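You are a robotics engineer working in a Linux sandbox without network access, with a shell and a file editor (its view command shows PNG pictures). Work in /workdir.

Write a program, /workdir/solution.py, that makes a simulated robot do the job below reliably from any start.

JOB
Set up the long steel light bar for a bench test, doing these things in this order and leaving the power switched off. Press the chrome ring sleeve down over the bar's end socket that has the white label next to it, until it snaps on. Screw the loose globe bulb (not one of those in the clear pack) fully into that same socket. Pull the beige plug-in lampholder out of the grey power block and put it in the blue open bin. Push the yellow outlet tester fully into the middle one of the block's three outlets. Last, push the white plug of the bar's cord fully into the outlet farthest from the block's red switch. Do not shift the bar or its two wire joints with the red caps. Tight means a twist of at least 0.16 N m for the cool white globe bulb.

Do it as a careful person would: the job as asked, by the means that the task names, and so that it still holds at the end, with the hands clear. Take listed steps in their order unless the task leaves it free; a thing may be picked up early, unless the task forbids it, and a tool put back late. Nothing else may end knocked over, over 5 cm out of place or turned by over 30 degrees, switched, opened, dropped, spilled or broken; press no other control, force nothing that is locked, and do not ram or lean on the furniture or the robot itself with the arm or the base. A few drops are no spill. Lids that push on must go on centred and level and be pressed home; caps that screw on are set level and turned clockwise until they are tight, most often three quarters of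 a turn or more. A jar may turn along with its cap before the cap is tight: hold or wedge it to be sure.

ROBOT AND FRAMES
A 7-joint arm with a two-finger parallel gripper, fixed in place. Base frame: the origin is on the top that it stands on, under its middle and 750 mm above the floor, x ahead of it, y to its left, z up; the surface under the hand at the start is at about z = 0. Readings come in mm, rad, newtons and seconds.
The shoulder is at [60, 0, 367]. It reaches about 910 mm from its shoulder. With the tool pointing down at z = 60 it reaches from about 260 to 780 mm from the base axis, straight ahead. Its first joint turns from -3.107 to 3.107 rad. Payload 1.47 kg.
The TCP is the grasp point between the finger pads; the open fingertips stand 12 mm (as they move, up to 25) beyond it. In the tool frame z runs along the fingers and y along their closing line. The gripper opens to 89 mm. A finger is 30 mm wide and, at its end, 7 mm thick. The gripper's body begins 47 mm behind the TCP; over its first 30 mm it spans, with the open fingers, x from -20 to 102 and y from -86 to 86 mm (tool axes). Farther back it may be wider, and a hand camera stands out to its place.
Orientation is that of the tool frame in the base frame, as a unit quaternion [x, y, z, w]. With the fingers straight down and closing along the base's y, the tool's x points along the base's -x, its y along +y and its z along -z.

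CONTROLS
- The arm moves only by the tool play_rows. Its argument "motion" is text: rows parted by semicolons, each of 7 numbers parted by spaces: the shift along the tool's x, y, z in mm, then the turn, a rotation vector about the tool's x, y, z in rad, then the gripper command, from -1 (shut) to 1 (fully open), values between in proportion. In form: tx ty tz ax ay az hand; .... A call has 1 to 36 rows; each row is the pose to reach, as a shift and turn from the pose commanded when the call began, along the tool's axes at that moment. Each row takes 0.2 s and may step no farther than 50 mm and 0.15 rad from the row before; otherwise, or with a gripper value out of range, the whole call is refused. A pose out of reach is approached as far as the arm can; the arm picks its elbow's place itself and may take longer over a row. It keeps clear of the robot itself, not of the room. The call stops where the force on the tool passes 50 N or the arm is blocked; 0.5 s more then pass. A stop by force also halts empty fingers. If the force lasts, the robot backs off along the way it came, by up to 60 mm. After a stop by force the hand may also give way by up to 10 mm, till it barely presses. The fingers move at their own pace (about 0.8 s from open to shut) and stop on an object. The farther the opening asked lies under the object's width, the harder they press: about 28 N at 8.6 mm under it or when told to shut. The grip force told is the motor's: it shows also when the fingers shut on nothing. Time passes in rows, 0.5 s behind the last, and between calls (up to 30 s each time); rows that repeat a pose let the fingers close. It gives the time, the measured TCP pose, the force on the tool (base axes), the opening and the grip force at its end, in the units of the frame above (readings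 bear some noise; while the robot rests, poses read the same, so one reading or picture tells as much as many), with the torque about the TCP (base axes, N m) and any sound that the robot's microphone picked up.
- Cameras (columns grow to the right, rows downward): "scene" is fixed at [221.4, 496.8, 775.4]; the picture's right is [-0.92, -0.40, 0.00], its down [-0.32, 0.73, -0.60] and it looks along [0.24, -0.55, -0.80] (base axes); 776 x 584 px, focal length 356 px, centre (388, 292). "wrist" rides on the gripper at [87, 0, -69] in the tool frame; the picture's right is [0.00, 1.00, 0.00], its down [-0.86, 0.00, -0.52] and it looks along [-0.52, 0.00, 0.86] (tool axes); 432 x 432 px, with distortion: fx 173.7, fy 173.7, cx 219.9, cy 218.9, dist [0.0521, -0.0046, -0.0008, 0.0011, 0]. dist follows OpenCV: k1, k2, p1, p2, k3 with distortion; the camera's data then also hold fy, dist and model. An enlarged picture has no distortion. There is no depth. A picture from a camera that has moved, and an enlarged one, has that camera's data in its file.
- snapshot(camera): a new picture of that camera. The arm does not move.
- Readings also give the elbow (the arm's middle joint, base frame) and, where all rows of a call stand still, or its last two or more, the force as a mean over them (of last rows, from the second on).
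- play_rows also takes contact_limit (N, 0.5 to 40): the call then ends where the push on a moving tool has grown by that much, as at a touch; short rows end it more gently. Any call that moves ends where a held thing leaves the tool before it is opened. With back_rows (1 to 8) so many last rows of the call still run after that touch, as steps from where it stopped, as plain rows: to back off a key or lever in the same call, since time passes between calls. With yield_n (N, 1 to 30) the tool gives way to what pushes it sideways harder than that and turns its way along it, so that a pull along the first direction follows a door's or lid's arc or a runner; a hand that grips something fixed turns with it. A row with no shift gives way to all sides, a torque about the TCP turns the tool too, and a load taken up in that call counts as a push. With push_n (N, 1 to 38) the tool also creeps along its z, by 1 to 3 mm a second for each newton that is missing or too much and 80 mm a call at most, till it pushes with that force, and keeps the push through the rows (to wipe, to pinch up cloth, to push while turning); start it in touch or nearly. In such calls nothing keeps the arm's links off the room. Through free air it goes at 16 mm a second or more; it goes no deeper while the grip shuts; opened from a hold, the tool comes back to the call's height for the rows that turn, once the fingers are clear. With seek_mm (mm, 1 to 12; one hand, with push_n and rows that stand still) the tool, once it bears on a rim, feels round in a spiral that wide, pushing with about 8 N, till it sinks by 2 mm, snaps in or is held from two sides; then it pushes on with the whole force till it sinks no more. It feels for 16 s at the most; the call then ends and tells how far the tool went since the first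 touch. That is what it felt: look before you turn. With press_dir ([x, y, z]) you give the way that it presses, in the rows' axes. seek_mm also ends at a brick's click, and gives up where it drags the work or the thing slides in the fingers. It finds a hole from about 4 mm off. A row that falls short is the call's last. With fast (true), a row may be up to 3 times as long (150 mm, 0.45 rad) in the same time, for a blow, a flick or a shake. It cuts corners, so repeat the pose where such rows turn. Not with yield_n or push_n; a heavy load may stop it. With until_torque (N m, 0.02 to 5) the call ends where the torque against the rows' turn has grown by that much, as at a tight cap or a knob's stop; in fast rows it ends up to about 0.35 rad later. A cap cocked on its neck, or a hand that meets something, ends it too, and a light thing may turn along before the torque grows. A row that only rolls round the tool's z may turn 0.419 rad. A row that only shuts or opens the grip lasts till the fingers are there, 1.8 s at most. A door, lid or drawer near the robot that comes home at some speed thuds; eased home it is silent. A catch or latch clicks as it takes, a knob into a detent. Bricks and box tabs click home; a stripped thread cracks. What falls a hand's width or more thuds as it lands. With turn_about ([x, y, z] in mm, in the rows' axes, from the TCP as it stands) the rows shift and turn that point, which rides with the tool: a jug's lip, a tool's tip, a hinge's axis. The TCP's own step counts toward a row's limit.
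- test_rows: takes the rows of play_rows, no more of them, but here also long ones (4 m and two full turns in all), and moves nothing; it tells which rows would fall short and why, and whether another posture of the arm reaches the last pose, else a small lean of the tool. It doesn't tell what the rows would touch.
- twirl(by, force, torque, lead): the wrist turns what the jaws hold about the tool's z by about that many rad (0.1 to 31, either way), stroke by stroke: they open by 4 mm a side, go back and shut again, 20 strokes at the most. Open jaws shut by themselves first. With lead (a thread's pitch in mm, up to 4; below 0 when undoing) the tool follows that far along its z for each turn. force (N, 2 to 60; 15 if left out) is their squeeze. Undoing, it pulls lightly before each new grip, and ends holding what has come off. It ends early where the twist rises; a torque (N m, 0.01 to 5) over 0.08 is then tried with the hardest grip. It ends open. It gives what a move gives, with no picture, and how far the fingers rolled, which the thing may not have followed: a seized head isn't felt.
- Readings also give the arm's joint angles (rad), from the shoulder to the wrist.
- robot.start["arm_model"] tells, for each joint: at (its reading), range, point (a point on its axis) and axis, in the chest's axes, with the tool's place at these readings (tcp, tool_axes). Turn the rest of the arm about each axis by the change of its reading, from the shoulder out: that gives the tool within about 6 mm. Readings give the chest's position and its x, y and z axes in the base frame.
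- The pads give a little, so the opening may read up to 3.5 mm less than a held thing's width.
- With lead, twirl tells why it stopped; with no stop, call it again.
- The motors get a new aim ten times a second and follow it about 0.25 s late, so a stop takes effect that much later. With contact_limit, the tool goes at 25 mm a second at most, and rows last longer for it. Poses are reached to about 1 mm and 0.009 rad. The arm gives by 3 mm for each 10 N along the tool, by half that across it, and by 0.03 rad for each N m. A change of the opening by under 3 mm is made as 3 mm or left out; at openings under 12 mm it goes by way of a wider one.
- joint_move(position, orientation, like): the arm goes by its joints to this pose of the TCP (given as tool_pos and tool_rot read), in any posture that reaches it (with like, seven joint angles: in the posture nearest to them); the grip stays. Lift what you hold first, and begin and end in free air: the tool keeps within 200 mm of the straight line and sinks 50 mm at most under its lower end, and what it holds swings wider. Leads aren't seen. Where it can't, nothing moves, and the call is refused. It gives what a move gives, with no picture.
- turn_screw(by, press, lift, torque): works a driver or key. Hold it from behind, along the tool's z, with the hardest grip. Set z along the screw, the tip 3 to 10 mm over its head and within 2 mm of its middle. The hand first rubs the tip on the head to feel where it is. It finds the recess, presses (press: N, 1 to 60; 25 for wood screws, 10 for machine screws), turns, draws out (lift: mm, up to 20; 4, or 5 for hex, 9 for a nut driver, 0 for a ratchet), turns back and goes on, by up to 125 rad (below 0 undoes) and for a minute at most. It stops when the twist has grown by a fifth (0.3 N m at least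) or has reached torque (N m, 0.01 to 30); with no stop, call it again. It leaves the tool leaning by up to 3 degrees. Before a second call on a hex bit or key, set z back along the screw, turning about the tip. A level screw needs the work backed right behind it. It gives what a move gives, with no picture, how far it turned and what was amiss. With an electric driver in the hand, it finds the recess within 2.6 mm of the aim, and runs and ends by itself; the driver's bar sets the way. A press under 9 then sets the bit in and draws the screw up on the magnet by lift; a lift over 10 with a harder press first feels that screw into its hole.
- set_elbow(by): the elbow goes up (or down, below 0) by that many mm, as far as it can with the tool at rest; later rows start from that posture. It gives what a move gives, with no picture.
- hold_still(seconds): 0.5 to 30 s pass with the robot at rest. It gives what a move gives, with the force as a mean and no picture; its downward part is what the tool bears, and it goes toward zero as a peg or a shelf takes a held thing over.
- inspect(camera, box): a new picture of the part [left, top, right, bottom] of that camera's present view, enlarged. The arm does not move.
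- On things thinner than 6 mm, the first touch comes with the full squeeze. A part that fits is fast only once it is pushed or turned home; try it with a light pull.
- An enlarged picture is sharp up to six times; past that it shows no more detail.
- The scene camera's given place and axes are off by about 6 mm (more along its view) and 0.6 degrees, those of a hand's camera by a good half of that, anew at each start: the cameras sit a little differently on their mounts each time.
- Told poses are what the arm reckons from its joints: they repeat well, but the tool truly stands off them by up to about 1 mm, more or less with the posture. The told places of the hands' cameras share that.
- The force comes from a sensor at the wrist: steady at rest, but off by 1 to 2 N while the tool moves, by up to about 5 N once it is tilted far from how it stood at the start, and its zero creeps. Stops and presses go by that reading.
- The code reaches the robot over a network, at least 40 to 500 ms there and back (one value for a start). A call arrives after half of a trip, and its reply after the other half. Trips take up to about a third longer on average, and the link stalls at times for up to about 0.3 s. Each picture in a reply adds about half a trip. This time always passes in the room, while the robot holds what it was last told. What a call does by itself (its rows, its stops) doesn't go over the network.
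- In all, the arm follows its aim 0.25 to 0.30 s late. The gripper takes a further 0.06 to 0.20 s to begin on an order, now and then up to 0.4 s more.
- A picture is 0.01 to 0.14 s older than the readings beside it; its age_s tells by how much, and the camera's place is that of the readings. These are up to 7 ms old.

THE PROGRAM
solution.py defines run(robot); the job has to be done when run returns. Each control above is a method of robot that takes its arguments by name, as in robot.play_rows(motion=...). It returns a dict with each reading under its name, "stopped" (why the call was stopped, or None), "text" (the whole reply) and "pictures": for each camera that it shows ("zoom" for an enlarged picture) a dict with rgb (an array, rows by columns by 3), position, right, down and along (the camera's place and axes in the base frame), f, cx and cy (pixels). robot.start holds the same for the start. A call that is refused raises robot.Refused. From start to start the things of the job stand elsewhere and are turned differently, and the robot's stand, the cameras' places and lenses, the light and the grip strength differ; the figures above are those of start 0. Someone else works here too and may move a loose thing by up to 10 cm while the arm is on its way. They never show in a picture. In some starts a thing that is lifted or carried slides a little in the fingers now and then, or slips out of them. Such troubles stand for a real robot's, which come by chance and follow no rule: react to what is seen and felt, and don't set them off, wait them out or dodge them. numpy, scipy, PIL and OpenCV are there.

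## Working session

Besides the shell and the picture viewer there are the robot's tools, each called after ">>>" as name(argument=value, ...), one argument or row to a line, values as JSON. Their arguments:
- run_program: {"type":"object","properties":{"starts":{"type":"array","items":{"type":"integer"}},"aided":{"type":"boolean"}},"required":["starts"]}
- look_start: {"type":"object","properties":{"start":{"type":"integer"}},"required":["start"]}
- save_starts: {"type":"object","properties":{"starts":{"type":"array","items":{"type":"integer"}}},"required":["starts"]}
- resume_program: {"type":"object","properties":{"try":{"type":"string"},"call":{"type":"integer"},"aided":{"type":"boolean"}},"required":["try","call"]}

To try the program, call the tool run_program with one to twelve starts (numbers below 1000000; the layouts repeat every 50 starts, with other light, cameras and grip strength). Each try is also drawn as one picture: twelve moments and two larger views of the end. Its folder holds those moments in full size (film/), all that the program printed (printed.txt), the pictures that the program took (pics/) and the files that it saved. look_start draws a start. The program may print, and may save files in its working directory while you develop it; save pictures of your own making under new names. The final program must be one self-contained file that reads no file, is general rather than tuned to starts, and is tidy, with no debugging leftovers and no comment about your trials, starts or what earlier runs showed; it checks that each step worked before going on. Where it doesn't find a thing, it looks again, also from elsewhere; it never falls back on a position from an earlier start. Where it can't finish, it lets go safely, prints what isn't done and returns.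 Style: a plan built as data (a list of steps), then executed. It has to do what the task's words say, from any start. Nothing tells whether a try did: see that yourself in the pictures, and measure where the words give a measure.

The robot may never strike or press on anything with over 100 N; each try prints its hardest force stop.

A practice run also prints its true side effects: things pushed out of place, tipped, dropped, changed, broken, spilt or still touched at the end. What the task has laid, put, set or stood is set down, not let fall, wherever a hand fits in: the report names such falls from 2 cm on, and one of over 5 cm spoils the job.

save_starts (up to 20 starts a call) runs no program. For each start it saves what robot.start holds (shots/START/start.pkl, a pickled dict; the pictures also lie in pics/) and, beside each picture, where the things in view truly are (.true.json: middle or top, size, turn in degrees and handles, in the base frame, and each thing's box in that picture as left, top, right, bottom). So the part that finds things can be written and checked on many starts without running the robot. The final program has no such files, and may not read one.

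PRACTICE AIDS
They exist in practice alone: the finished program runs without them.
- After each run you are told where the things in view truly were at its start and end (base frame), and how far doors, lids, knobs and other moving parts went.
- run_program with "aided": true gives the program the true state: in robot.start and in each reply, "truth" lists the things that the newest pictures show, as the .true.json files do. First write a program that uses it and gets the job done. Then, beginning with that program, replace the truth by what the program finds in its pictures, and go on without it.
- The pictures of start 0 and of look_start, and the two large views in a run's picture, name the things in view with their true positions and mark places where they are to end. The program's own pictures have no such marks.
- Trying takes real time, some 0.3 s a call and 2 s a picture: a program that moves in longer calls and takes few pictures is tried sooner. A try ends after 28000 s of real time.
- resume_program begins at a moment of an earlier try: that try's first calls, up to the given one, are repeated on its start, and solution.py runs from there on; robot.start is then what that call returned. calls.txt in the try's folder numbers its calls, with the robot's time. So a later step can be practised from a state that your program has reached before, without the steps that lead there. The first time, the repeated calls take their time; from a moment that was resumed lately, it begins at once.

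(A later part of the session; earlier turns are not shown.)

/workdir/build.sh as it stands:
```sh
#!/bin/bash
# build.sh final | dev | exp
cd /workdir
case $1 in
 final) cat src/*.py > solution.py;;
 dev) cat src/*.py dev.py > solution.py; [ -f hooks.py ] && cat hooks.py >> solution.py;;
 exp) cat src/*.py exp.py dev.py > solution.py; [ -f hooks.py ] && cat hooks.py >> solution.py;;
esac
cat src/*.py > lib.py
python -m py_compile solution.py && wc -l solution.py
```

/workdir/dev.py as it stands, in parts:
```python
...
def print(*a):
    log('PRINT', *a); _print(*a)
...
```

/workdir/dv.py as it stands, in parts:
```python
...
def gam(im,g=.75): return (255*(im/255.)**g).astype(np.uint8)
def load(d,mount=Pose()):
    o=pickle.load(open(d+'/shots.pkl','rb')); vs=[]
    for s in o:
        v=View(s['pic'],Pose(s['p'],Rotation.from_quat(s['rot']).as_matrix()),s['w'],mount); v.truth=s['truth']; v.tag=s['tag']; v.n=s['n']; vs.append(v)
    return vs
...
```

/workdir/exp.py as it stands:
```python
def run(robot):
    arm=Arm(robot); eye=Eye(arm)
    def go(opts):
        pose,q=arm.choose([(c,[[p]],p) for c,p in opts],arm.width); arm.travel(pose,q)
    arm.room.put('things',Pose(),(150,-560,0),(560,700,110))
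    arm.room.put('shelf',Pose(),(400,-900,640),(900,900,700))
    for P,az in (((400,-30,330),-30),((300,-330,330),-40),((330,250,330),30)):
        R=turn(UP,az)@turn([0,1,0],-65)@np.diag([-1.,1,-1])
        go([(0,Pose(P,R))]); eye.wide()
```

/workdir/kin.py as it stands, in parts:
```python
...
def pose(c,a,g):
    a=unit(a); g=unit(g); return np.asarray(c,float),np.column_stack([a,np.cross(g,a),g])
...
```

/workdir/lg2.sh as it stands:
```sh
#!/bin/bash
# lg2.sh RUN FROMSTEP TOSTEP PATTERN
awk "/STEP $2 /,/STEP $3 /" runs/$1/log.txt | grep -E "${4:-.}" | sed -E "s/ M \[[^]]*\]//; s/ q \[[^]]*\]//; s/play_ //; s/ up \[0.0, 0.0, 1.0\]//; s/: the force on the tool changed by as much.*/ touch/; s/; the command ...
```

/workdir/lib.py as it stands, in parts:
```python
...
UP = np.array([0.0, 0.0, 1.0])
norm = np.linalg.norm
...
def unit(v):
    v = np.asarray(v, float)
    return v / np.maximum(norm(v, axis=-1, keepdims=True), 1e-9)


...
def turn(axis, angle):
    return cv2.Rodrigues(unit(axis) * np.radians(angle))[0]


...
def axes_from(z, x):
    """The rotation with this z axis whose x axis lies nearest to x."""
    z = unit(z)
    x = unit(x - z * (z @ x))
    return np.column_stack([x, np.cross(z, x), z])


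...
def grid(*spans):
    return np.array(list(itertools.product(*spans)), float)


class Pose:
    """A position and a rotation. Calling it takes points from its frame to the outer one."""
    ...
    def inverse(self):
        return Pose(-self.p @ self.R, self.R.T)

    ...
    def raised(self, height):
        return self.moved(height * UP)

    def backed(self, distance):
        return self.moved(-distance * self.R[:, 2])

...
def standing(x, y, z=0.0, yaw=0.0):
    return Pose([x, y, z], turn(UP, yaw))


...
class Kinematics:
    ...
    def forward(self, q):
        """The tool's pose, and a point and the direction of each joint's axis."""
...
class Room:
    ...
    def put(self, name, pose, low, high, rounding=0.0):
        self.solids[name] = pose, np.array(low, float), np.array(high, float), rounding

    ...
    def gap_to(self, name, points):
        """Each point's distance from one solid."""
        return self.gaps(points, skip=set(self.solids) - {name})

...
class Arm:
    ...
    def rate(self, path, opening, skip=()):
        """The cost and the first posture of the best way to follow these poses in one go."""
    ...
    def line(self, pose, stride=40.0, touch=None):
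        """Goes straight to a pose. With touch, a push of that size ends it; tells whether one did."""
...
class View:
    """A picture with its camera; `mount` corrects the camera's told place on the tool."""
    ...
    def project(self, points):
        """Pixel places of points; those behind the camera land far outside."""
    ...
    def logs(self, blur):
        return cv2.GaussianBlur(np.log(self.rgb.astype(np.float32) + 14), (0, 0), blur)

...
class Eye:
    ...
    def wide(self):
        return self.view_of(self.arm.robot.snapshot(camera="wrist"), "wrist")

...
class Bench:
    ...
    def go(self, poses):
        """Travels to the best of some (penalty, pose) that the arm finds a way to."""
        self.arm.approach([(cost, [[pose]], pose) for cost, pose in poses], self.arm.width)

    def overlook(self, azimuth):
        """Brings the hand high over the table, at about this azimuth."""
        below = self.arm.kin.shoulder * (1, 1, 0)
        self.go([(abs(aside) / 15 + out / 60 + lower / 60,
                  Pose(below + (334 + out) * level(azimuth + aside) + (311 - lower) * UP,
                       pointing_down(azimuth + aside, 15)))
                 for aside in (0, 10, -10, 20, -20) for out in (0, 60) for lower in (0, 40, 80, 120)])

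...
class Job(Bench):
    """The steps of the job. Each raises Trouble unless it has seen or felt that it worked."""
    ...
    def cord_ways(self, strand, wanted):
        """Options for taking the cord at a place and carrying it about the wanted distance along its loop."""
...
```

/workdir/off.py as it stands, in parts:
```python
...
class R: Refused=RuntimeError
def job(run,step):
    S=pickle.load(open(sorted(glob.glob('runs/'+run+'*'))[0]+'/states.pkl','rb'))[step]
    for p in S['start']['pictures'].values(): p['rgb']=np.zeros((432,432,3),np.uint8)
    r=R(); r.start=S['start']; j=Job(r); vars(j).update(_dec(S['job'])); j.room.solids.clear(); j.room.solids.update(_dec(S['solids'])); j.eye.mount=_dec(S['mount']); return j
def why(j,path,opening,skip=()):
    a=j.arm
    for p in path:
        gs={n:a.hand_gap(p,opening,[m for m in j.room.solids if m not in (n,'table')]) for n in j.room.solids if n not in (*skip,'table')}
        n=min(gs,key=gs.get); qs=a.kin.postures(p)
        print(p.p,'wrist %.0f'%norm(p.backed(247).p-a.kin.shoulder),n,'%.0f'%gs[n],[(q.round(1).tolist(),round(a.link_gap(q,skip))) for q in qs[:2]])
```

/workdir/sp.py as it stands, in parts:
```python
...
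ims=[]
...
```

```bash
cd /workdir && cat > t13.py <<'EOF'
import pickle,glob,sys,collections
from lib import *
np.set_printoptions(precision=2,suppress=True,linewidth=200)
def view(s): return View(s['pic'],Pose(s['p'],Rotation.from_quat(s['rot']).as_matrix()),s['w'],Pose(*s['mount']))
for d in sorted(glob.glob('runs/05[89]*')+glob.glob('runs/06*')):
    try: S=pickle.load(open(d+'/shots.pkl','rb'))
    except Exception: continue
    out=[]
    for i,s in enumerate(S[:70]):
        if not s['fits'] or s['fits'][0][0]!='TESTER' or not ('examine' in s['tag'] or 'track' in s['tag']) or s['fits'][0][3]<.3: continue
        v=view(s); pose=Pose(*s['fits'][0][1:3])
        for side in 1,-1:
            pts=pose(grid((-20,-8,4),(-8,0,8),[13.5*side])); c=unit(v.camera.p-pts[4])@pose.R[:,2]*side
            if c>.2:
                L=v.logs(.7); px=v.project(pts[None]).astype(np.float32); l=cv2.remap(L,px,None,cv2.INTER_LINEAR)[0]
                out.append('%s%d'%('L' if side>0 else 'y',100*np.median(l[:,1]-l[:,2])))
    if out: print(d[5:],*out[:26])
EOF
python t13.py
```

```text
058_start1 L7 L6 L7 L8 L7 L7 L7 y35 y41 y77 y43 y39
058_start2 L1 L1 L2 L1 y40 y44 y71 y86 y90
058_start3 L5 L4 L5 L5 L5 L5 L5 y5 y5 y25 y27 y78 y49 y48
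058_start4 L1 L2 L1 L2 y30 y54 y33 y53 y66 y86 y88 y73 y78 y86
058_start5 L5 L5 L6 L5 L6 L6 L5 L6 L6 L6 y38 y42 y76 y57 y43 y69 y98 y107 y77 y42 y39 y71 y43 y39 y71 y43
058_start6 L4 L3 L4 L4 L3 L4 L4 L4 L4 L4 L4 y34 y34 y77 y44 y40
058_start7 L4 L3 L3 L3 L4 L4 L4 L3 L4 L3 y33 y43 y75 y45 y41
058_start8 L6 L6 L6 L6 L6 L6 L5 L6 L6 L6 y34 y35 y76 y43 y41 y72 y43 y42 L6 L6 L6
066_start10 L7 L6 L6 L6 L7 L7 L8 y6 y7 L7 L7 L7 y5 y6 L7 L7 L7 y6 y7 L7 L7 L7 y6 y6 L6 L7
066_start13 L4 L4 L4 L3 L4 L4 L3 L3
066_start16 L5 L5 L4 L5 L4 L6 L6 y5 y5 L5 L5 L5 y4 y5 L5 L5 L5 y5 y5 L5 L5 L5 y5 y5 L5 L6
066_start2 L1 L1 L2 L2 y1 y2 L1 L2 L2 y1 y2 L2 L1 L2 y2 y1 L1 L1 L2 y1 y2 L1 L1 L2 y1 y2
066_start3 L5 L5 L5 L5 L5 L5 L5 y71 y81 y61 y76 y43 y43
066_start33 L4 L4 L4 L4 L5 L5 L6 L5 L5 L6 y5 y5 y50 y57 y45 y39 y92 y47 y37 y76 y44 y43 y80 y78 y38 y38
066_start7 L3 L4 L3 L3 L4 L4 L3 y37 y40 y68 y51 y43
066_start9 L4 L4 L5 L5 L5 L5 L5 y40 y41 y76 y44 y40
```

```bash
cd /workdir && for s in 3 9 33; do echo == $s; W=120 ./lg2.sh 066_start$s 11 12 "SEE|pic|PRINT" | sed -n 1,12p; done; echo == 2;  W=120 ./lg2.sh 066_start2 9 10 "SEE|pic|PRINT|look" | sed -n 1,16p
```

```text
== 3
#413 pic 58 pay_out>loop_end>zoom
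 SEE CORD 0.63 [104.6 452.7 0. ] yaw 110 
#415 pic 59 pay_out>zoom
 SEE CORD 0.61 [-40.8 207.6 0. ] yaw 34 
 SEE CORD 0.38 [-49.3 231.8 0. ] yaw 15 
 SEE CORD 0.57 [-52.7 256.6 0. ] yaw -8 
 SEE CORD 0.56 [-47.1 282.4 0. ] yaw -17 
 SEE CORD 0.52 [-35.8 308.9 0. ] yaw -29 
 SEE CORD 0.56 [-18.8 336. 0. ] yaw -34 
 SEE CORD 0.55 [ 0.1 363.4 0. ] yaw -36 
#431 pic 60 pay_out>loop_end>zoom
 SEE CORD 0.64 [100.1 490.5 0. ] yaw 104 
== 9
#361 pic 53 pay_out>loop_end>zoom
 SEE CORD 0.54 [ 60.3 467.5 0. ] yaw 119 
#363 pic 54 pay_out>zoom
 SEE CORD 0.58 [-66.2 262.4 0. ] yaw -17 
 SEE CORD 0.58 [-56.3 288.7 0. ] yaw -24 
 SEE CORD 0.56 [-44.7 315.1 0. ] yaw -22 
 SEE CORD 0.57 [-33.2 341.6 0. ] yaw -25 
 SEE CORD 0.57 [-20.2 368.2 0. ] yaw -26 
 SEE CORD 0.58 [ -6.6 394.9 0. ] yaw -29 
 SEE CORD 0.56 [ 9.9 421.9 0. ] yaw -36 
PRINT While trying to pay out more cord: there is no way to reach it.
#366 pic 55 pay_out>loop_end>zoom
== 33
#560 pic 77 pay_out>loop_end>zoom
 SEE CORD 0.60 [100.7 459.5 0. ] yaw 114 
#562 pic 78 pay_out>zoom
 SEE CORD 0.62 [-38.5 203.6 0. ] yaw 38 
 SEE CORD 0.48 [-48.2 227.5 0. ] yaw 13 
 SEE CORD 0.59 [-53.6 252. 0. ] yaw -9 
 SEE CORD 0.54 [-48.1 278. 0. ] yaw -15 
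 SEE CORD 0.50 [-37.6 304.5 0. ] yaw -27 
 SEE CORD 0.53 [-30. 330.7 0. ] yaw -34 
 SEE CORD 0.52 [-11.9 358.2 0. ] yaw -33 
PRINT While trying to pay out more cord: there is no way to reach it.
#565 pic 79 pay_out>loop_end>zoom
== 2
#800 pay_out>loop_end>look_at>grip t1232 [422.1 664.8 144.3] F [-1.5 -0.2 -0.2] w 59.7 
#801 joint pay_out>loop_end>look_at>go>approach>travel t1234 [100.1 828.2 161. ] F [-2. -0.1 0.2] w 59.7 
#802 pic 100 pay_out>loop_end>zoom
 SEE CORD 0.54 [114.5 819.7 0. ] yaw 107 
#803 joint pay_out>look_at>go>approach>travel t1236 [ 60. 757.4 172.1] F [-0.9 -0.3 0.2] w 59.7 
#804 joint pay_out>look_at>go>approach>travel t1237 [ 28.4 657.6 176.7] F [-1.2 -0.1 0.1] w 59.7 
#805 pic 101 pay_out>zoom
 SEE CORD 0.25 [138.7 630.6 0. ] yaw 3 
 SEE CORD 0.20 [ 94.4 651.2 0. ] yaw 35 
 SEE CORD 0.63 [ 90.9 676. 0. ] yaw 35 
 SEE CORD 0.59 [ 76. 699.6 0. ] yaw 30 
 SEE CORD 0.62 [ 64.4 723.6 0. ] yaw 22 
 SEE CORD 0.50 [ 56.8 748. 0. ] yaw 14 
 SEE CORD 0.48 [ 59.9 773.4 0. ] yaw -16 
PRINT While trying to pay out slack cord: there is no way to reach it.
#807 joint pay_out>loop_end>look_at>go>approach>travel t1241 [ 60.9 757.6 172.8] F [-1.5 -0.7 0.2] w 59.7 
```

```bash
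cd /workdir && cat > t14.py <<'EOF'
from off import *
for run,step,S in (('066_start33',11,[(-38.5,203.6,38),(-53.6,252,-9),(-37.6,304.5,-27),(-11.9,358,-33)]),('066_start9',11,[(-56,288,-24),(-20,368,-26)]),('066_start2',9,[(90.9,676,35),(64,723,22),(56.8,748,14)])):
    j=job(run,step); a=j.arm
    for x,y,yaw in S:
        print(run,x,y,'stand gap',j.room.gap_to('stand',np.array([x,y,0.])))
        opts=j.cord_ways(standing(x,y,0,yaw),200)
        print([round(a.rate(o[1][0],36)[0],1) for o in opts])
        if y in (304.5,368,723): why(j,opts[0][1][0],36); why(j,opts[4][1][0][:2],36)
EOF
python t14.py
```

```text
066_start33 -38.5 203.6 stand gap 0.0
[inf, inf, inf, inf, inf, inf, inf, inf]
066_start33 -53.6 252 stand gap 34.0
[inf, inf, inf, inf, inf, inf, inf, inf]
066_start33 -37.6 304.5 stand gap 86.5
[inf, inf, inf, inf, inf, inf, inf, inf]
[-37.6 304.5 105. ] wrist 320 stand 58 [([1.9, 0.1, -0.0, 2.8, -0.0, 0.3, 0.8], 20), ([2.4, 0.1, -0.5, 2.8, 0.1, 0.3, 0.7], 14)]
[-37.6 304.5  25. ] wrist 334 stand 29 [([1.9, 0.4, -0.0, 2.7, -0.0, 0.0, 0.8], -4), ([2.0, 0.4, -0.0, 2.7, 0.6, 0.0, 0.4], -13)]
[-27.32 381.44  57.  ] wrist 396 column 93 [([1.8, 0.4, 0.0, 2.5, -0.0, 0.2, 0.1], 6), ([2.0, 0.7, -0.3, 1.9, -2.7, -0.6, 2.9], -6)]
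[ 30.62 464.5   57.  ] wrist 470 column 93 [([1.6, 0.5, 0.0, 2.2, -0.0, 0.4, 0.3], 6), ([1.9, 0.9, -0.4, 1.6, -2.7, -0.7, 3.0], 36)]
[ 30.62 464.5   33.  ] wrist 473 column 69 [([1.6, 0.6, 0.0, 2.2, -0.0, 0.3, 0.3], 3), ([1.9, 1.0, -0.4, 1.6, -2.6, -0.7, 3.0], 50)]
[ 30.62 464.5  133.  ] wrist 466 bar 159 [([1.6, 0.3, 0.0, 2.3, -0.0, 0.6, 0.3], 15), ([2.0, 0.8, -0.5, 1.6, -2.7, -0.9, 3.0], 6)]
[-37.6 304.5 105. ] wrist 320 post 15 [([1.9, 0.1, 0.0, 2.8, -0.0, 0.3, -2.4], 20), ([2.4, 0.1, -0.4, 2.8, 0.1, 0.3, -2.4], 15)]
[-37.6 304.5  25. ] wrist 334 stand -10 [([1.9, 0.4, -0.0, 2.7, 0.0, 0.0, -2.4], -4), ([2.0, 0.4, -0.0, 2.7, 0.5, 0.0, -2.7], -12)]
066_start33 -11.9 358 stand gap 140.0
[inf, inf, inf, inf, inf, inf, inf, inf]
066_start9 -56 288 stand gap 70.0
[inf, inf, inf, inf, inf, inf, inf, inf]
066_start9 -20 368 stand gap 150.0
[inf, inf, inf, inf, inf, inf, inf, inf]
[-20. 368. 105.] wrist 377 stand 122 [([1.8, 0.2, -0.0, 2.6, -0.0, 0.4, 0.7], 31), ([2.4, 0.7, -0.9, 2.1, -2.3, -0.7, 3.0], -57)]
[-20. 368.  25.] wrist 388 column 61 [([1.8, 0.5, 0.0, 2.5, -0.0, 0.1, 0.7], -5), ([1.9, 0.5, -0.1, 2.5, 0.3, 0.1, 0.4], -15)]
[ -8.45 444.86  57.  ] wrist 454 column 93 [([1.7, 0.5, -0.0, 2.3, -0.0, 0.3, 0.1], -1), ([1.9, 0.9, -0.3, 1.7, -2.8, -0.7, 2.9], 24)]
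[ 14.71 523.02  57.  ] wrist 529 column 93 [([1.7, 0.6, 0.0, 2.0, -0.0, 0.5, 0.3], 1)]
[ 14.71 523.02  33.  ] wrist 532 column 69 [([1.7, 0.7, 0.0, 2.0, -0.0, 0.4, 0.3], 6)]
[ 14.71 523.02 133.  ] wrist 525 bar 135 [([1.7, 0.5, 0.0, 2.0, -0.0, 0.7, 0.3], 0)]
[-20. 368. 105.] wrist 377 post 76 [([1.8, 0.2, -0.0, 2.6, 0.0, 0.4, -2.5], 31), ([2.0, 0.5, -0.2, 2.0, -2.9, -0.6, 0.5], -17)]
[-20. 368.  25.] wrist 388 stand 44 [([1.8, 0.5, -0.0, 2.5, 0.0, 0.1, -2.5], -6), ([1.6, 0.5, 0.1, 2.5, -0.3, 0.1, -2.2], 7)]
066_start2 90.9 676 stand gap 458.0
[inf, inf, inf, inf, inf, inf, inf, inf]
066_start2 64 723 stand gap 505.0
[inf, inf, inf, inf, inf, inf, inf, inf]
[ 65.47 719.37 107.04] wrist 684 bar 137 [([1.5, 1.1, 0.0, 1.1, 0.1, 0.8, -0.5], 93)]
[ 65.47 719.37  27.04] wrist 691 column 61 [([1.5, 1.2, 0.0, 1.0, 0.1, 0.7, -0.5], 128)]
[ 71.13 789.22  60.94] wrist 694 column 89 [([1.6, 1.3, -0.0, 0.9, 0.0, 0.5, -0.1], 126)]
[ 82.97 857.7   59.88] wrist 689 column 70 []
[ 82.97 857.7   35.88] wrist 695 column 46 []
[ 82.97 857.7  135.88] wrist 678 bar 129 []
[ 65.47 719.37 107.04] wrist 684 bulb 130 [([1.5, 1.1, 0.0, 1.1, 0.1, 0.8, 2.7], 93)]
[ 65.47 719.37  27.04] wrist 691 column 61 [([1.5, 1.2, 0.0, 1.0, 0.1, 0.7, 2.7], 127)]
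066_start2 56.8 748 stand gap 530.0
[inf, inf, inf, inf, inf, inf, inf, inf]
```

```bash
cd /workdir && python - <<'EOF'
from lay import *
for s in range(35):
    st=pickle.load(open(f'shots/{s}/start.pkl','rb')); print(s,np.array(st['pictures']['scene']['position']).round().astype(int).tolist(),end='  ')
j=job(0); k=j.arm.kin
print()
for e in .82,.85,.9,1.0,1.1: print(e,norm(k.forward(np.array([0,.5,0,e,0,.5,0]))[0].backed(247).p-k.shoulder))
print(k.points, k.forward(np.array([0,0,0,2.3,0,.5,0]))[1])
EOF
ls runs/066_start33/film | head -20
```

```text
0 [221, 497, 775]  1 [220, 645, 616]  2 [221, 648, 615]  3 [220, 496, 616]  4 [222, -496, 617]  5 [50, 645, 617]  6 [222, 647, 615]  7 [220, 496, 616]  8 [222, 497, 615]  9 [222, 498, 615]  10 [51, 646, 776]  11 [52, 646, 616]  12 [398, 648, 775]  13 [50, 646, 616]  14 [52, 497, 616]  15 [218, 496, 616]  16 [221, 646, 616]  17 [55, 647, 611]  18 [397, 648, 775]  19 [221, 496, 616]  20 [50, 496, 616]  21 [53, 647, 616]  22 [220, 646, 776]  23 [218, 645, 617]  24 [52, 498, 615]  25 [53, 498, 775]  26 [51, 645, 617]  27 [50, 646, 616]  28 [222, 497, 615]  29 [53, 647, 616]  30 [221, 497, 615]  31 [53, 498, 776]  32 [52, 497, 775]  33 [222, 497, 616]  34 [52, 497, 615]  
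0.82 696.4386036796852
0.85 694.9315861823274
0.9 692.0811661843741
1.0 685.1173608749394
1.1 676.4856948199221
[[  60.    -0.1  367. ]
 [  60.    -0.1  367. ]
 [ -18.9  107.7  627.8]
 [  17.7   78.2  651.1]
 [ 267.5 -156.5  574.6]
 [ 267.5 -156.5  574.6]
 [ 321.6 -209.9  477.6]] [[ 60.   -0.1 367. ]
 [ 60.   -0.1 367. ]
 [ 60.   -0.1 660. ]
 [112.5  -0.1 660. ]
 [419.5  -0.1 489.6]
 [419.5  -0.1 489.6]
 [523.7  -0.  423.6]]
00_0s.png
01_38s.png
02_81s.png
03_118s.png
04_166s.png
05_248s.png
06_346s.png
07_477s.png
08_672s.png
09_793s.png
10_929s.png
11_1035s.png
```

View /workdir/runs/066_start33/film.png

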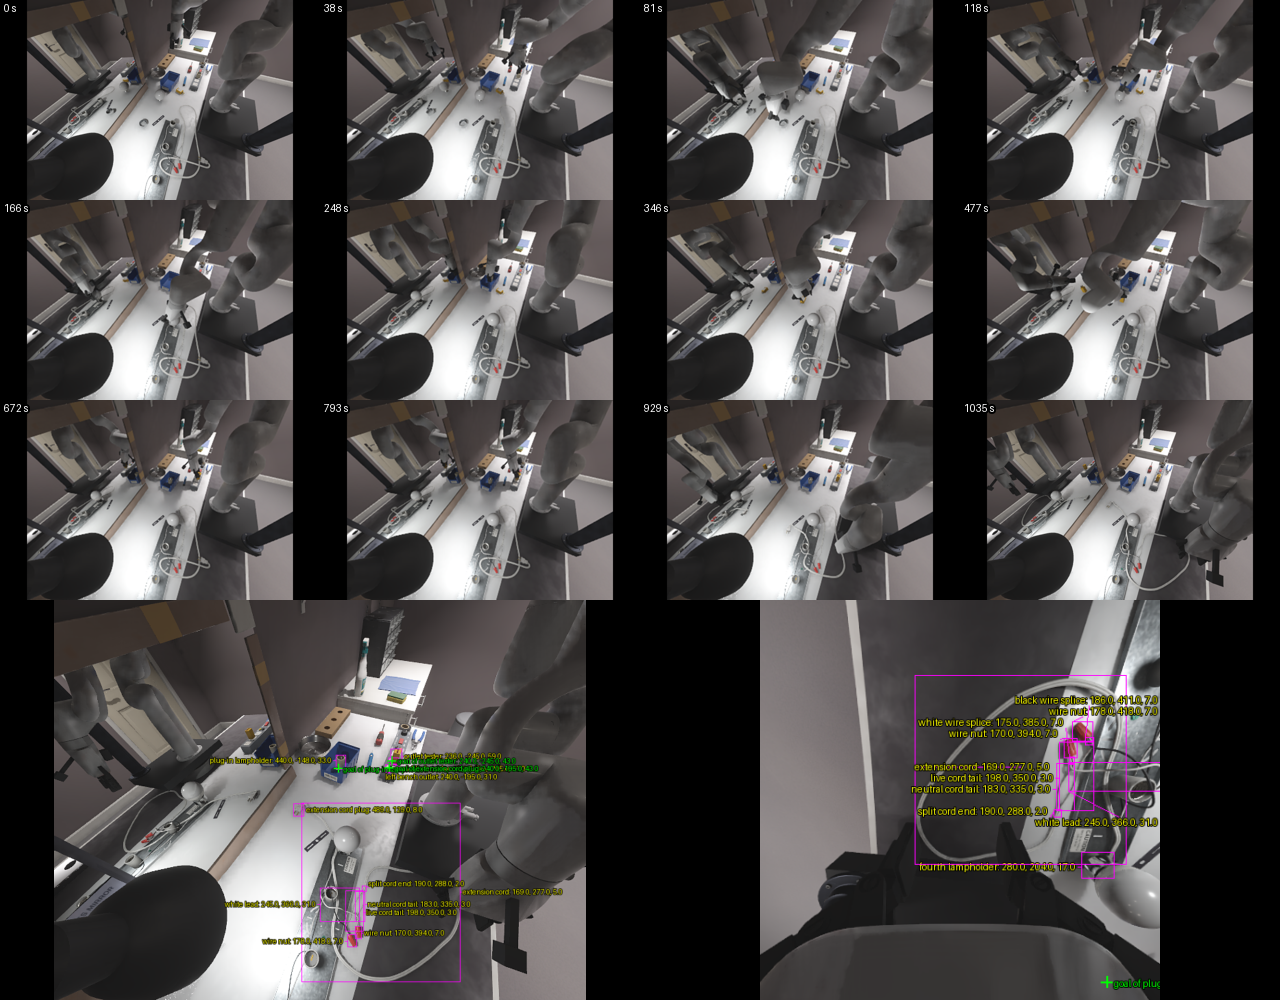

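```bash
cd /workdir && cat > hooks.py <<'EOF'
def _run(robot):
    job = Job(robot); arm = job.arm
    job.room.put("things", Pose(), (150, -900, 0), (900, 900, 130))
    job.room.put("mirror", Pose(), (520, -900, 0), (900, 900, 900))
    arm.line(arm.pose.raised(min(0.0, 260 - arm.pose.p[2])))
    job.overlook(10)
    for eye, at in (((330, 60, 420), (50, 330, 640)), ((250, 250, 330), (0, 280, 640)), ((330, 150, 450), (200, 480, 630))):
        eye, at = np.array(eye, float), np.array(at, float)
        opts = []
        for roll in range(0, 360, 30):
            cam = Pose(eye, axes_from(at - eye, UP) @ turn(UP, roll))
            opts.append((0, cam @ job.eye.lens.told.inverse()))
        try: job.go(opts); job.eye.wide()
        except Trouble as t: print(t)
EOF
./build.sh dev
```

```text
1867 solution.py
```

>>> run_program(
  starts=[33],
)

```text
start 33: the program ran to its end; ended at 24 s after 17 calls; force stops 0; side effects: none; picture: runs/067_start33/film.png
truly, at the start (base frame, mm): fourth lampholder middle [279.0, 203.0, 17.0], turned to 0.0 degrees (shut -2.0, open 2.0); plug-in lampholder middle [240.0, -295.0, 53.0], turned -90.0 degrees; parts bin top [440.0, -145.0, 4.0], turned 175.0 degrees; outlet tester middle [328.0, -91.0, 14.0], turned -107.0 degrees; middle bench outlet middle [240.0, -245.0, 31.0], turned -90.0 degrees; extension cord plug middle [71.0, 320.0, 8.0], turned -91.0 degrees; left bench outlet middle [240.0, -195.0, 31.0], turned -90.0 degrees; parts bin middle [440.0, -145.0, 38.0], turned 175.0 degrees; voltage pen button middle [338.0, -264.0, 20.0], slid to -0.0 (shut 0.0, open 2.0); parts dish middle [590.0, -205.0, 21.0], turned -90.0 degrees; voltage pen middle [335.0, -250.0, 9.0], turned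 99.0 degrees; battery cap middle [324.0, -177.0, 10.0], turned 99.0 degrees; power block switch middle [240.0, -392.0, 44.0], turned to -12.0 degrees (shut -12.0, open 12.0); cross screwdriver middle [345.0, -475.0, 15.0], turned -84.0 degrees; cardboard bulb tray middle [605.0, -465.0, 14.0], turned -90.0 degrees; dimmer knob middle [240.0, -463.0, 47.0], turned to 135.0 degrees (shut -135.0, open 135.0)
truly, at the end (base frame, mm): fourth lampholder middle [279.0, 203.0, 17.0], turned to 0.0 degrees (shut -2.0, open 2.0); plug-in lampholder middle [240.0, -295.0, 53.0], turned -90.0 degrees; parts bin top [440.0, -145.0, 4.0], turned 175.0 degrees; outlet tester middle [328.0, -91.0, 14.0], turned -107.0 degrees; middle bench outlet middle [240.0, -245.0, 31.0], turned -90.0 degrees; extension cord plug middle [71.0, 320.0, 8.0], turned -91.0 degrees; left bench outlet middle [240.0, -195.0, 31.0], turned -90.0 degrees; desk lamp shade middle [382.0, 556.0, 403.0], turned to -0.0 degrees (shut 0.0, open 30.0); packed mirror middle [623.0, 357.0, 280.0], turned -90.0 degrees
truly, parts that move: fourth lampholder turns from -2 (shut) to 2 (open) degrees: 0 at the start, 0 to 0 on the way, 0 at the end; voltage pen button slides from 0 (shut) to 2 (open) mm: -0 at the start, -0 to -0 on the way, -0 at the end; power block switch turns from -12 (shut) to 12 (open) degrees: -12 at the start, -12 to -12 on the way, -12 at the end; dimmer knob turns from -135 (shut) to 135 (open) degrees: 135 at the start, 135 to 135 on the way, 135 at the end; third lampholder turns from -2 (shut) to 2 (open) degrees: 0 at the start, 0 to 0 on the way, 0 at the end; desk lamp shade turns from 0 (shut) to 30 (open) degrees: -0 at the start, -0 to -0 on the way, -0 at the end
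```

```bash
cd /workdir && cat > t15.py <<'EOF'
import pickle,cv2
from lib import *
from dv import *
S=pickle.load(open('runs/067_start33/shots.pkl','rb')); ims=[]
for s in S:
    v=View(s['pic'],Pose(s['p'],Rotation.from_quat(s['rot']).as_matrix()),s['w'],Pose())
    im=cv2.resize(np.ascontiguousarray(gam(s['pic']['rgb'])[...,::-1]),None,fx=1.4,fy=1.4)
    eye=np.array([222,497,616.]); post=np.array([-105,170,656.])
    for p in [*np.linspace(post,eye,8),*np.linspace(post,post*(1,1,0),6)]:
        u=v.project(p)*1.4; cv2.circle(im,tuple(u.astype(int).tolist()),2,(0,255,0),-1)
    ims.append(im)
cv2.imwrite('v/s.png',np.hstack(ims))
EOF
python t15.py
```

```text
(no output)
```

View /workdir/v/s.png

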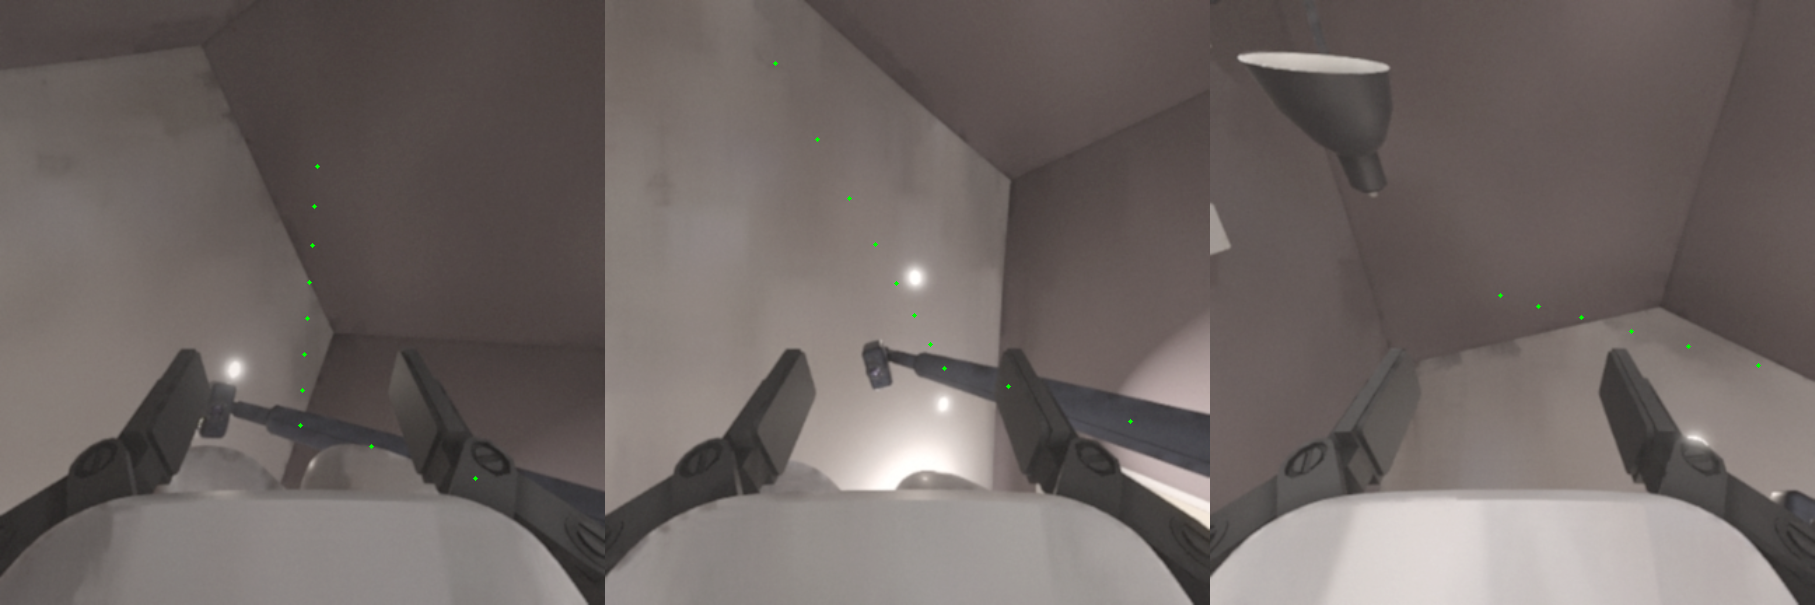

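```bash
cd /workdir && W=170 ./lg2.sh 066_start7 8 9 "SEE|pick|PRINT" | grep -v travel | sed -n 1,26p; awk '/STEP 8 /,/STEP 9 /' runs/066_start7/log.txt | grep "pic " | sed -n 1,5p
```

```text
 SEE PLUG 0.37 [ 71.4 270.4 8. ] yaw -2 TRUE [([71, 270, 8], -90, 92)]
 SEE PLUG 0.47 [ 70.9 270.3 8. ] yaw -1 TRUE [([71, 270, 8], -90, 92)]
#333 cross_bar>fetch>pick>grip t516 [ 71.8 291.3 140.6] F [ 0. 0.5 -0.7] w 30.4 
#334 pic 49 cross_bar>fetch>pick>track>zoom
 SEE PLUG 0.46 [ 70.9 270.4 8. ] yaw -1 TRUE [([71, 270, 8], -90, 92)]
#335 cross_bar>fetch>pick>line t517 [ 71.8 291.1 80.6] F [-0.2 0.4 -0.2] w 30.4 
#336 pic 50 cross_bar>fetch>pick>track>zoom
 SEE PLUG 0.50 [ 70.5 270.6 8. ] yaw -1 TRUE [([71, 270, 8], -90, 92)]
#337 cross_bar>fetch>pick>settle>line t518 [ 71.6 290.9 80.7] F [ 0. 0.3 -0.6] w 30.4 
#338 cross_bar>fetch>pick>line t521 [ 71.3 278. 34.4] F [0.5 0.3 1.2] w 30.4 ["stopped in row 7 touch
#339 cross_bar>fetch>pick>grip t523 [ 71.4 280.6 38.7] F [0. 0.7 1.4] w 0.0 ['stopped in row 2: the held thing left the tool
#340 cross_bar>fetch>pick>grip t525 [ 71.4 280.7 38.7] F [-0.2 0.3 -0.4] w 30.9 
#341 cross_bar>fetch>pick>line t526 [ 70.9 291.2 80.6] F [ 0. 0.2 -0.9] w 30.9 
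PRINT Looking again: the fingers did not shut on the plug.
 SEE PLUG 0.46 [ 70.2 266.7 8. ] yaw -2 TRUE [([70, 267, 8], -91, 92)]
#348 cross_bar>fetch>pick>grip t537 [ 71.5 287.2 140.4] F [ 0. 0.7 -0.9] w 30.9 
#349 pic 52 cross_bar>fetch>pick>track>zoom
 SEE PLUG 0.44 [ 70.3 266.6 8. ] yaw -2 TRUE [([70, 267, 8], -91, 92)]
#350 cross_bar>fetch>pick>line t538 [ 71.5 287.1 79.8] F [ 0. 0.4 -0.5] w 30.9 
#351 pic 53 cross_bar>fetch>pick>track>zoom
 SEE PLUG 0.49 [ 70.1 266.2 8. ] yaw -1 TRUE [([70, 267, 8], -91, 92)]
#352 cross_bar>fetch>pick>settle>line t539 [ 71.3 286.9 80. ] F [-0.2 0.6 -0.5] w 30.9 
#353 cross_bar>fetch>pick>line t542 [ 70.3 273.6 34.4] F [-0.3 0. 1.3] w 30.9 ["stopped in row 7 touch
#354 cross_bar>fetch>pick>grip t544 [ 70.5 276.8 38.7] F [-0.3 0.7 1.4] w 0.0 ['stopped in row 2: the held thing left the tool
#355 cross_bar>fetch>pick>grip t545 [ 70.5 276.6 38.2] F [-0.1 0.6 -0.9] w 30.9 
#356 cross_bar>fetch>pick>line t546 [ 70.4 286.7 80.1] F [ 0.1 0.7 -0.9] w 30.9 
#328 pic 47 cross_bar>fetch>find>zoom
#330 pic 48 cross_bar>fetch>find>examine>zoom
#334 pic 49 cross_bar>fetch>pick>track>zoom
#336 pic 50 cross_bar>fetch>pick>track>zoom
#345 pic 51 cross_bar>fetch>find>examine>zoom
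```

```bash
cd /workdir && python sp.py 066_start7 47,48,50 3 400 && cp v/s.png v/a.png && python - <<'EOF'
import cv2,numpy as np,glob
f=sorted(glob.glob('/workdir/runs/066_start7/film/*'))
print(f[7:])
a=cv2.imread('/workdir/v/a.png'); ims=[]
for n in f[8:11]:
    b=cv2.imread(n); h,w=b.shape[:2]; b=b[int(h*.3):int(h*.85),int(w*.55):int(w*.97)]; b=(255*(b/255.)**.6).astype(np.uint8); ims.append(cv2.resize(b,(400,400)))
cv2.imwrite('/workdir/v/s.png',np.vstack([a,np.hstack(ims)]))
EOF
grep -E "^#33[7-9] " runs/066_start7/log.txt | cut -c1-330
```

```text
['/workdir/runs/066_start7/film/07_417s.png', '/workdir/runs/066_start7/film/08_575s.png', '/workdir/runs/066_start7/film/09_672s.png', '/workdir/runs/066_start7/film/10_787s.png', '/workdir/runs/066_start7/film/11_889s.png']
#337 play_ cross_bar>fetch>pick>settle>line t518 [ 71.6 290.9  80.7] F [ 0.   0.3 -0.6] M [-0.07, 0.0, 0.01] w 30.4 q [1.48, 0.2, 0.05, 2.64, -0.03, 0.57, 1.58] 
#338 play_ cross_bar>fetch>pick>line t521 [ 71.3 278.   34.4] F [0.5 0.3 1.2] M [-0.05, 0.0, -0.01] w 30.4 q [1.49, 0.36, 0.04, 2.66, -0.06, 0.4, 1.6] ["stopped in row 7: the force on the tool changed by as much as was asked; the commanded pose now lies on the row's line, as far along as the tool got"]
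#339 play_ cross_bar>fetch>pick>grip t523 [ 71.4 280.6  38.7] F [0.  0.7 1.4] M [-0.11, 0.03, 0.0] w 0.0 q [1.48, 0.35, 0.04, 2.65, -0.05, 0.42, 1.6] ['stopped in row 2: the held thing left the tool; the commanded pose is now the measured one']
```

View /workdir/v/s.png

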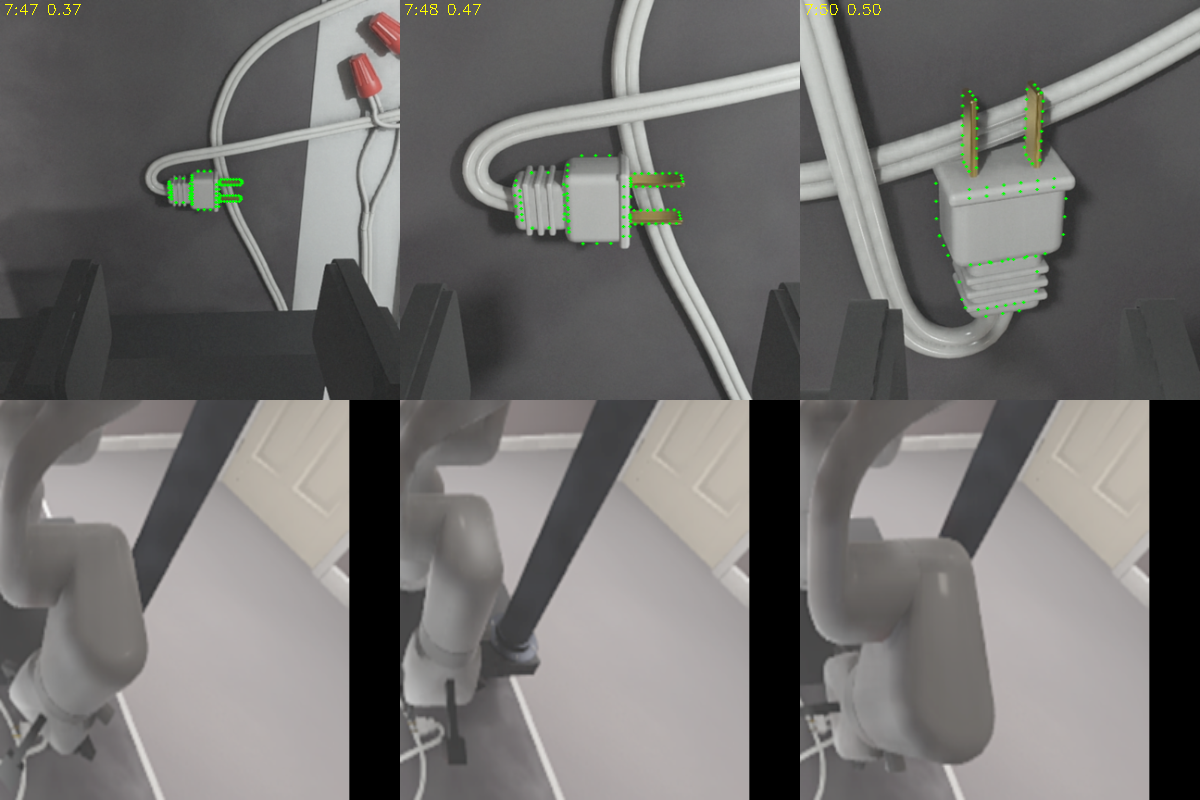

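```bash
cd /workdir && cat > t15.py <<'EOF'
import pickle,cv2
from lib import *
ims=[]
S=pickle.load(open('runs/066_start7/shots.pkl','rb')); T=pickle.load(open('runs/066_start33/shots.pkl','rb'))
for s in [S[47],S[2],T[78]]:
    v=View(s['pic'],Pose(s['p'],Rotation.from_quat(s['rot']).as_matrix()),s['w'],Pose(*s['mount']))
    im=np.ascontiguousarray((255*np.clip(s['pic']['rgb']/130.,0,1)**.7).astype(np.uint8)[...,::-1]); k=560/im.shape[0]; im=cv2.resize(im,(560,560))
    for z,c in (0,(0,255,0)),(100,(0,0,255)):
      for p in [*np.linspace((-145,218,z),(135,218,z),15),*np.linspace((135,218,z),(135,100,z),7)]:
        u=v.project(p)*k; cv2.circle(im,tuple(u.astype(int).tolist()),2,c,-1)
    ims.append(im); print(v.camera.p)
cv2.imwrite('v/s.png',np.hstack(ims))
EOF
python t15.py
```

```text
[ 71.21114566 411.52076006 268.15308793]
[228.7 361.5 400.7]
[ 13.66988655 380.99518932 265.8762473 ]
```

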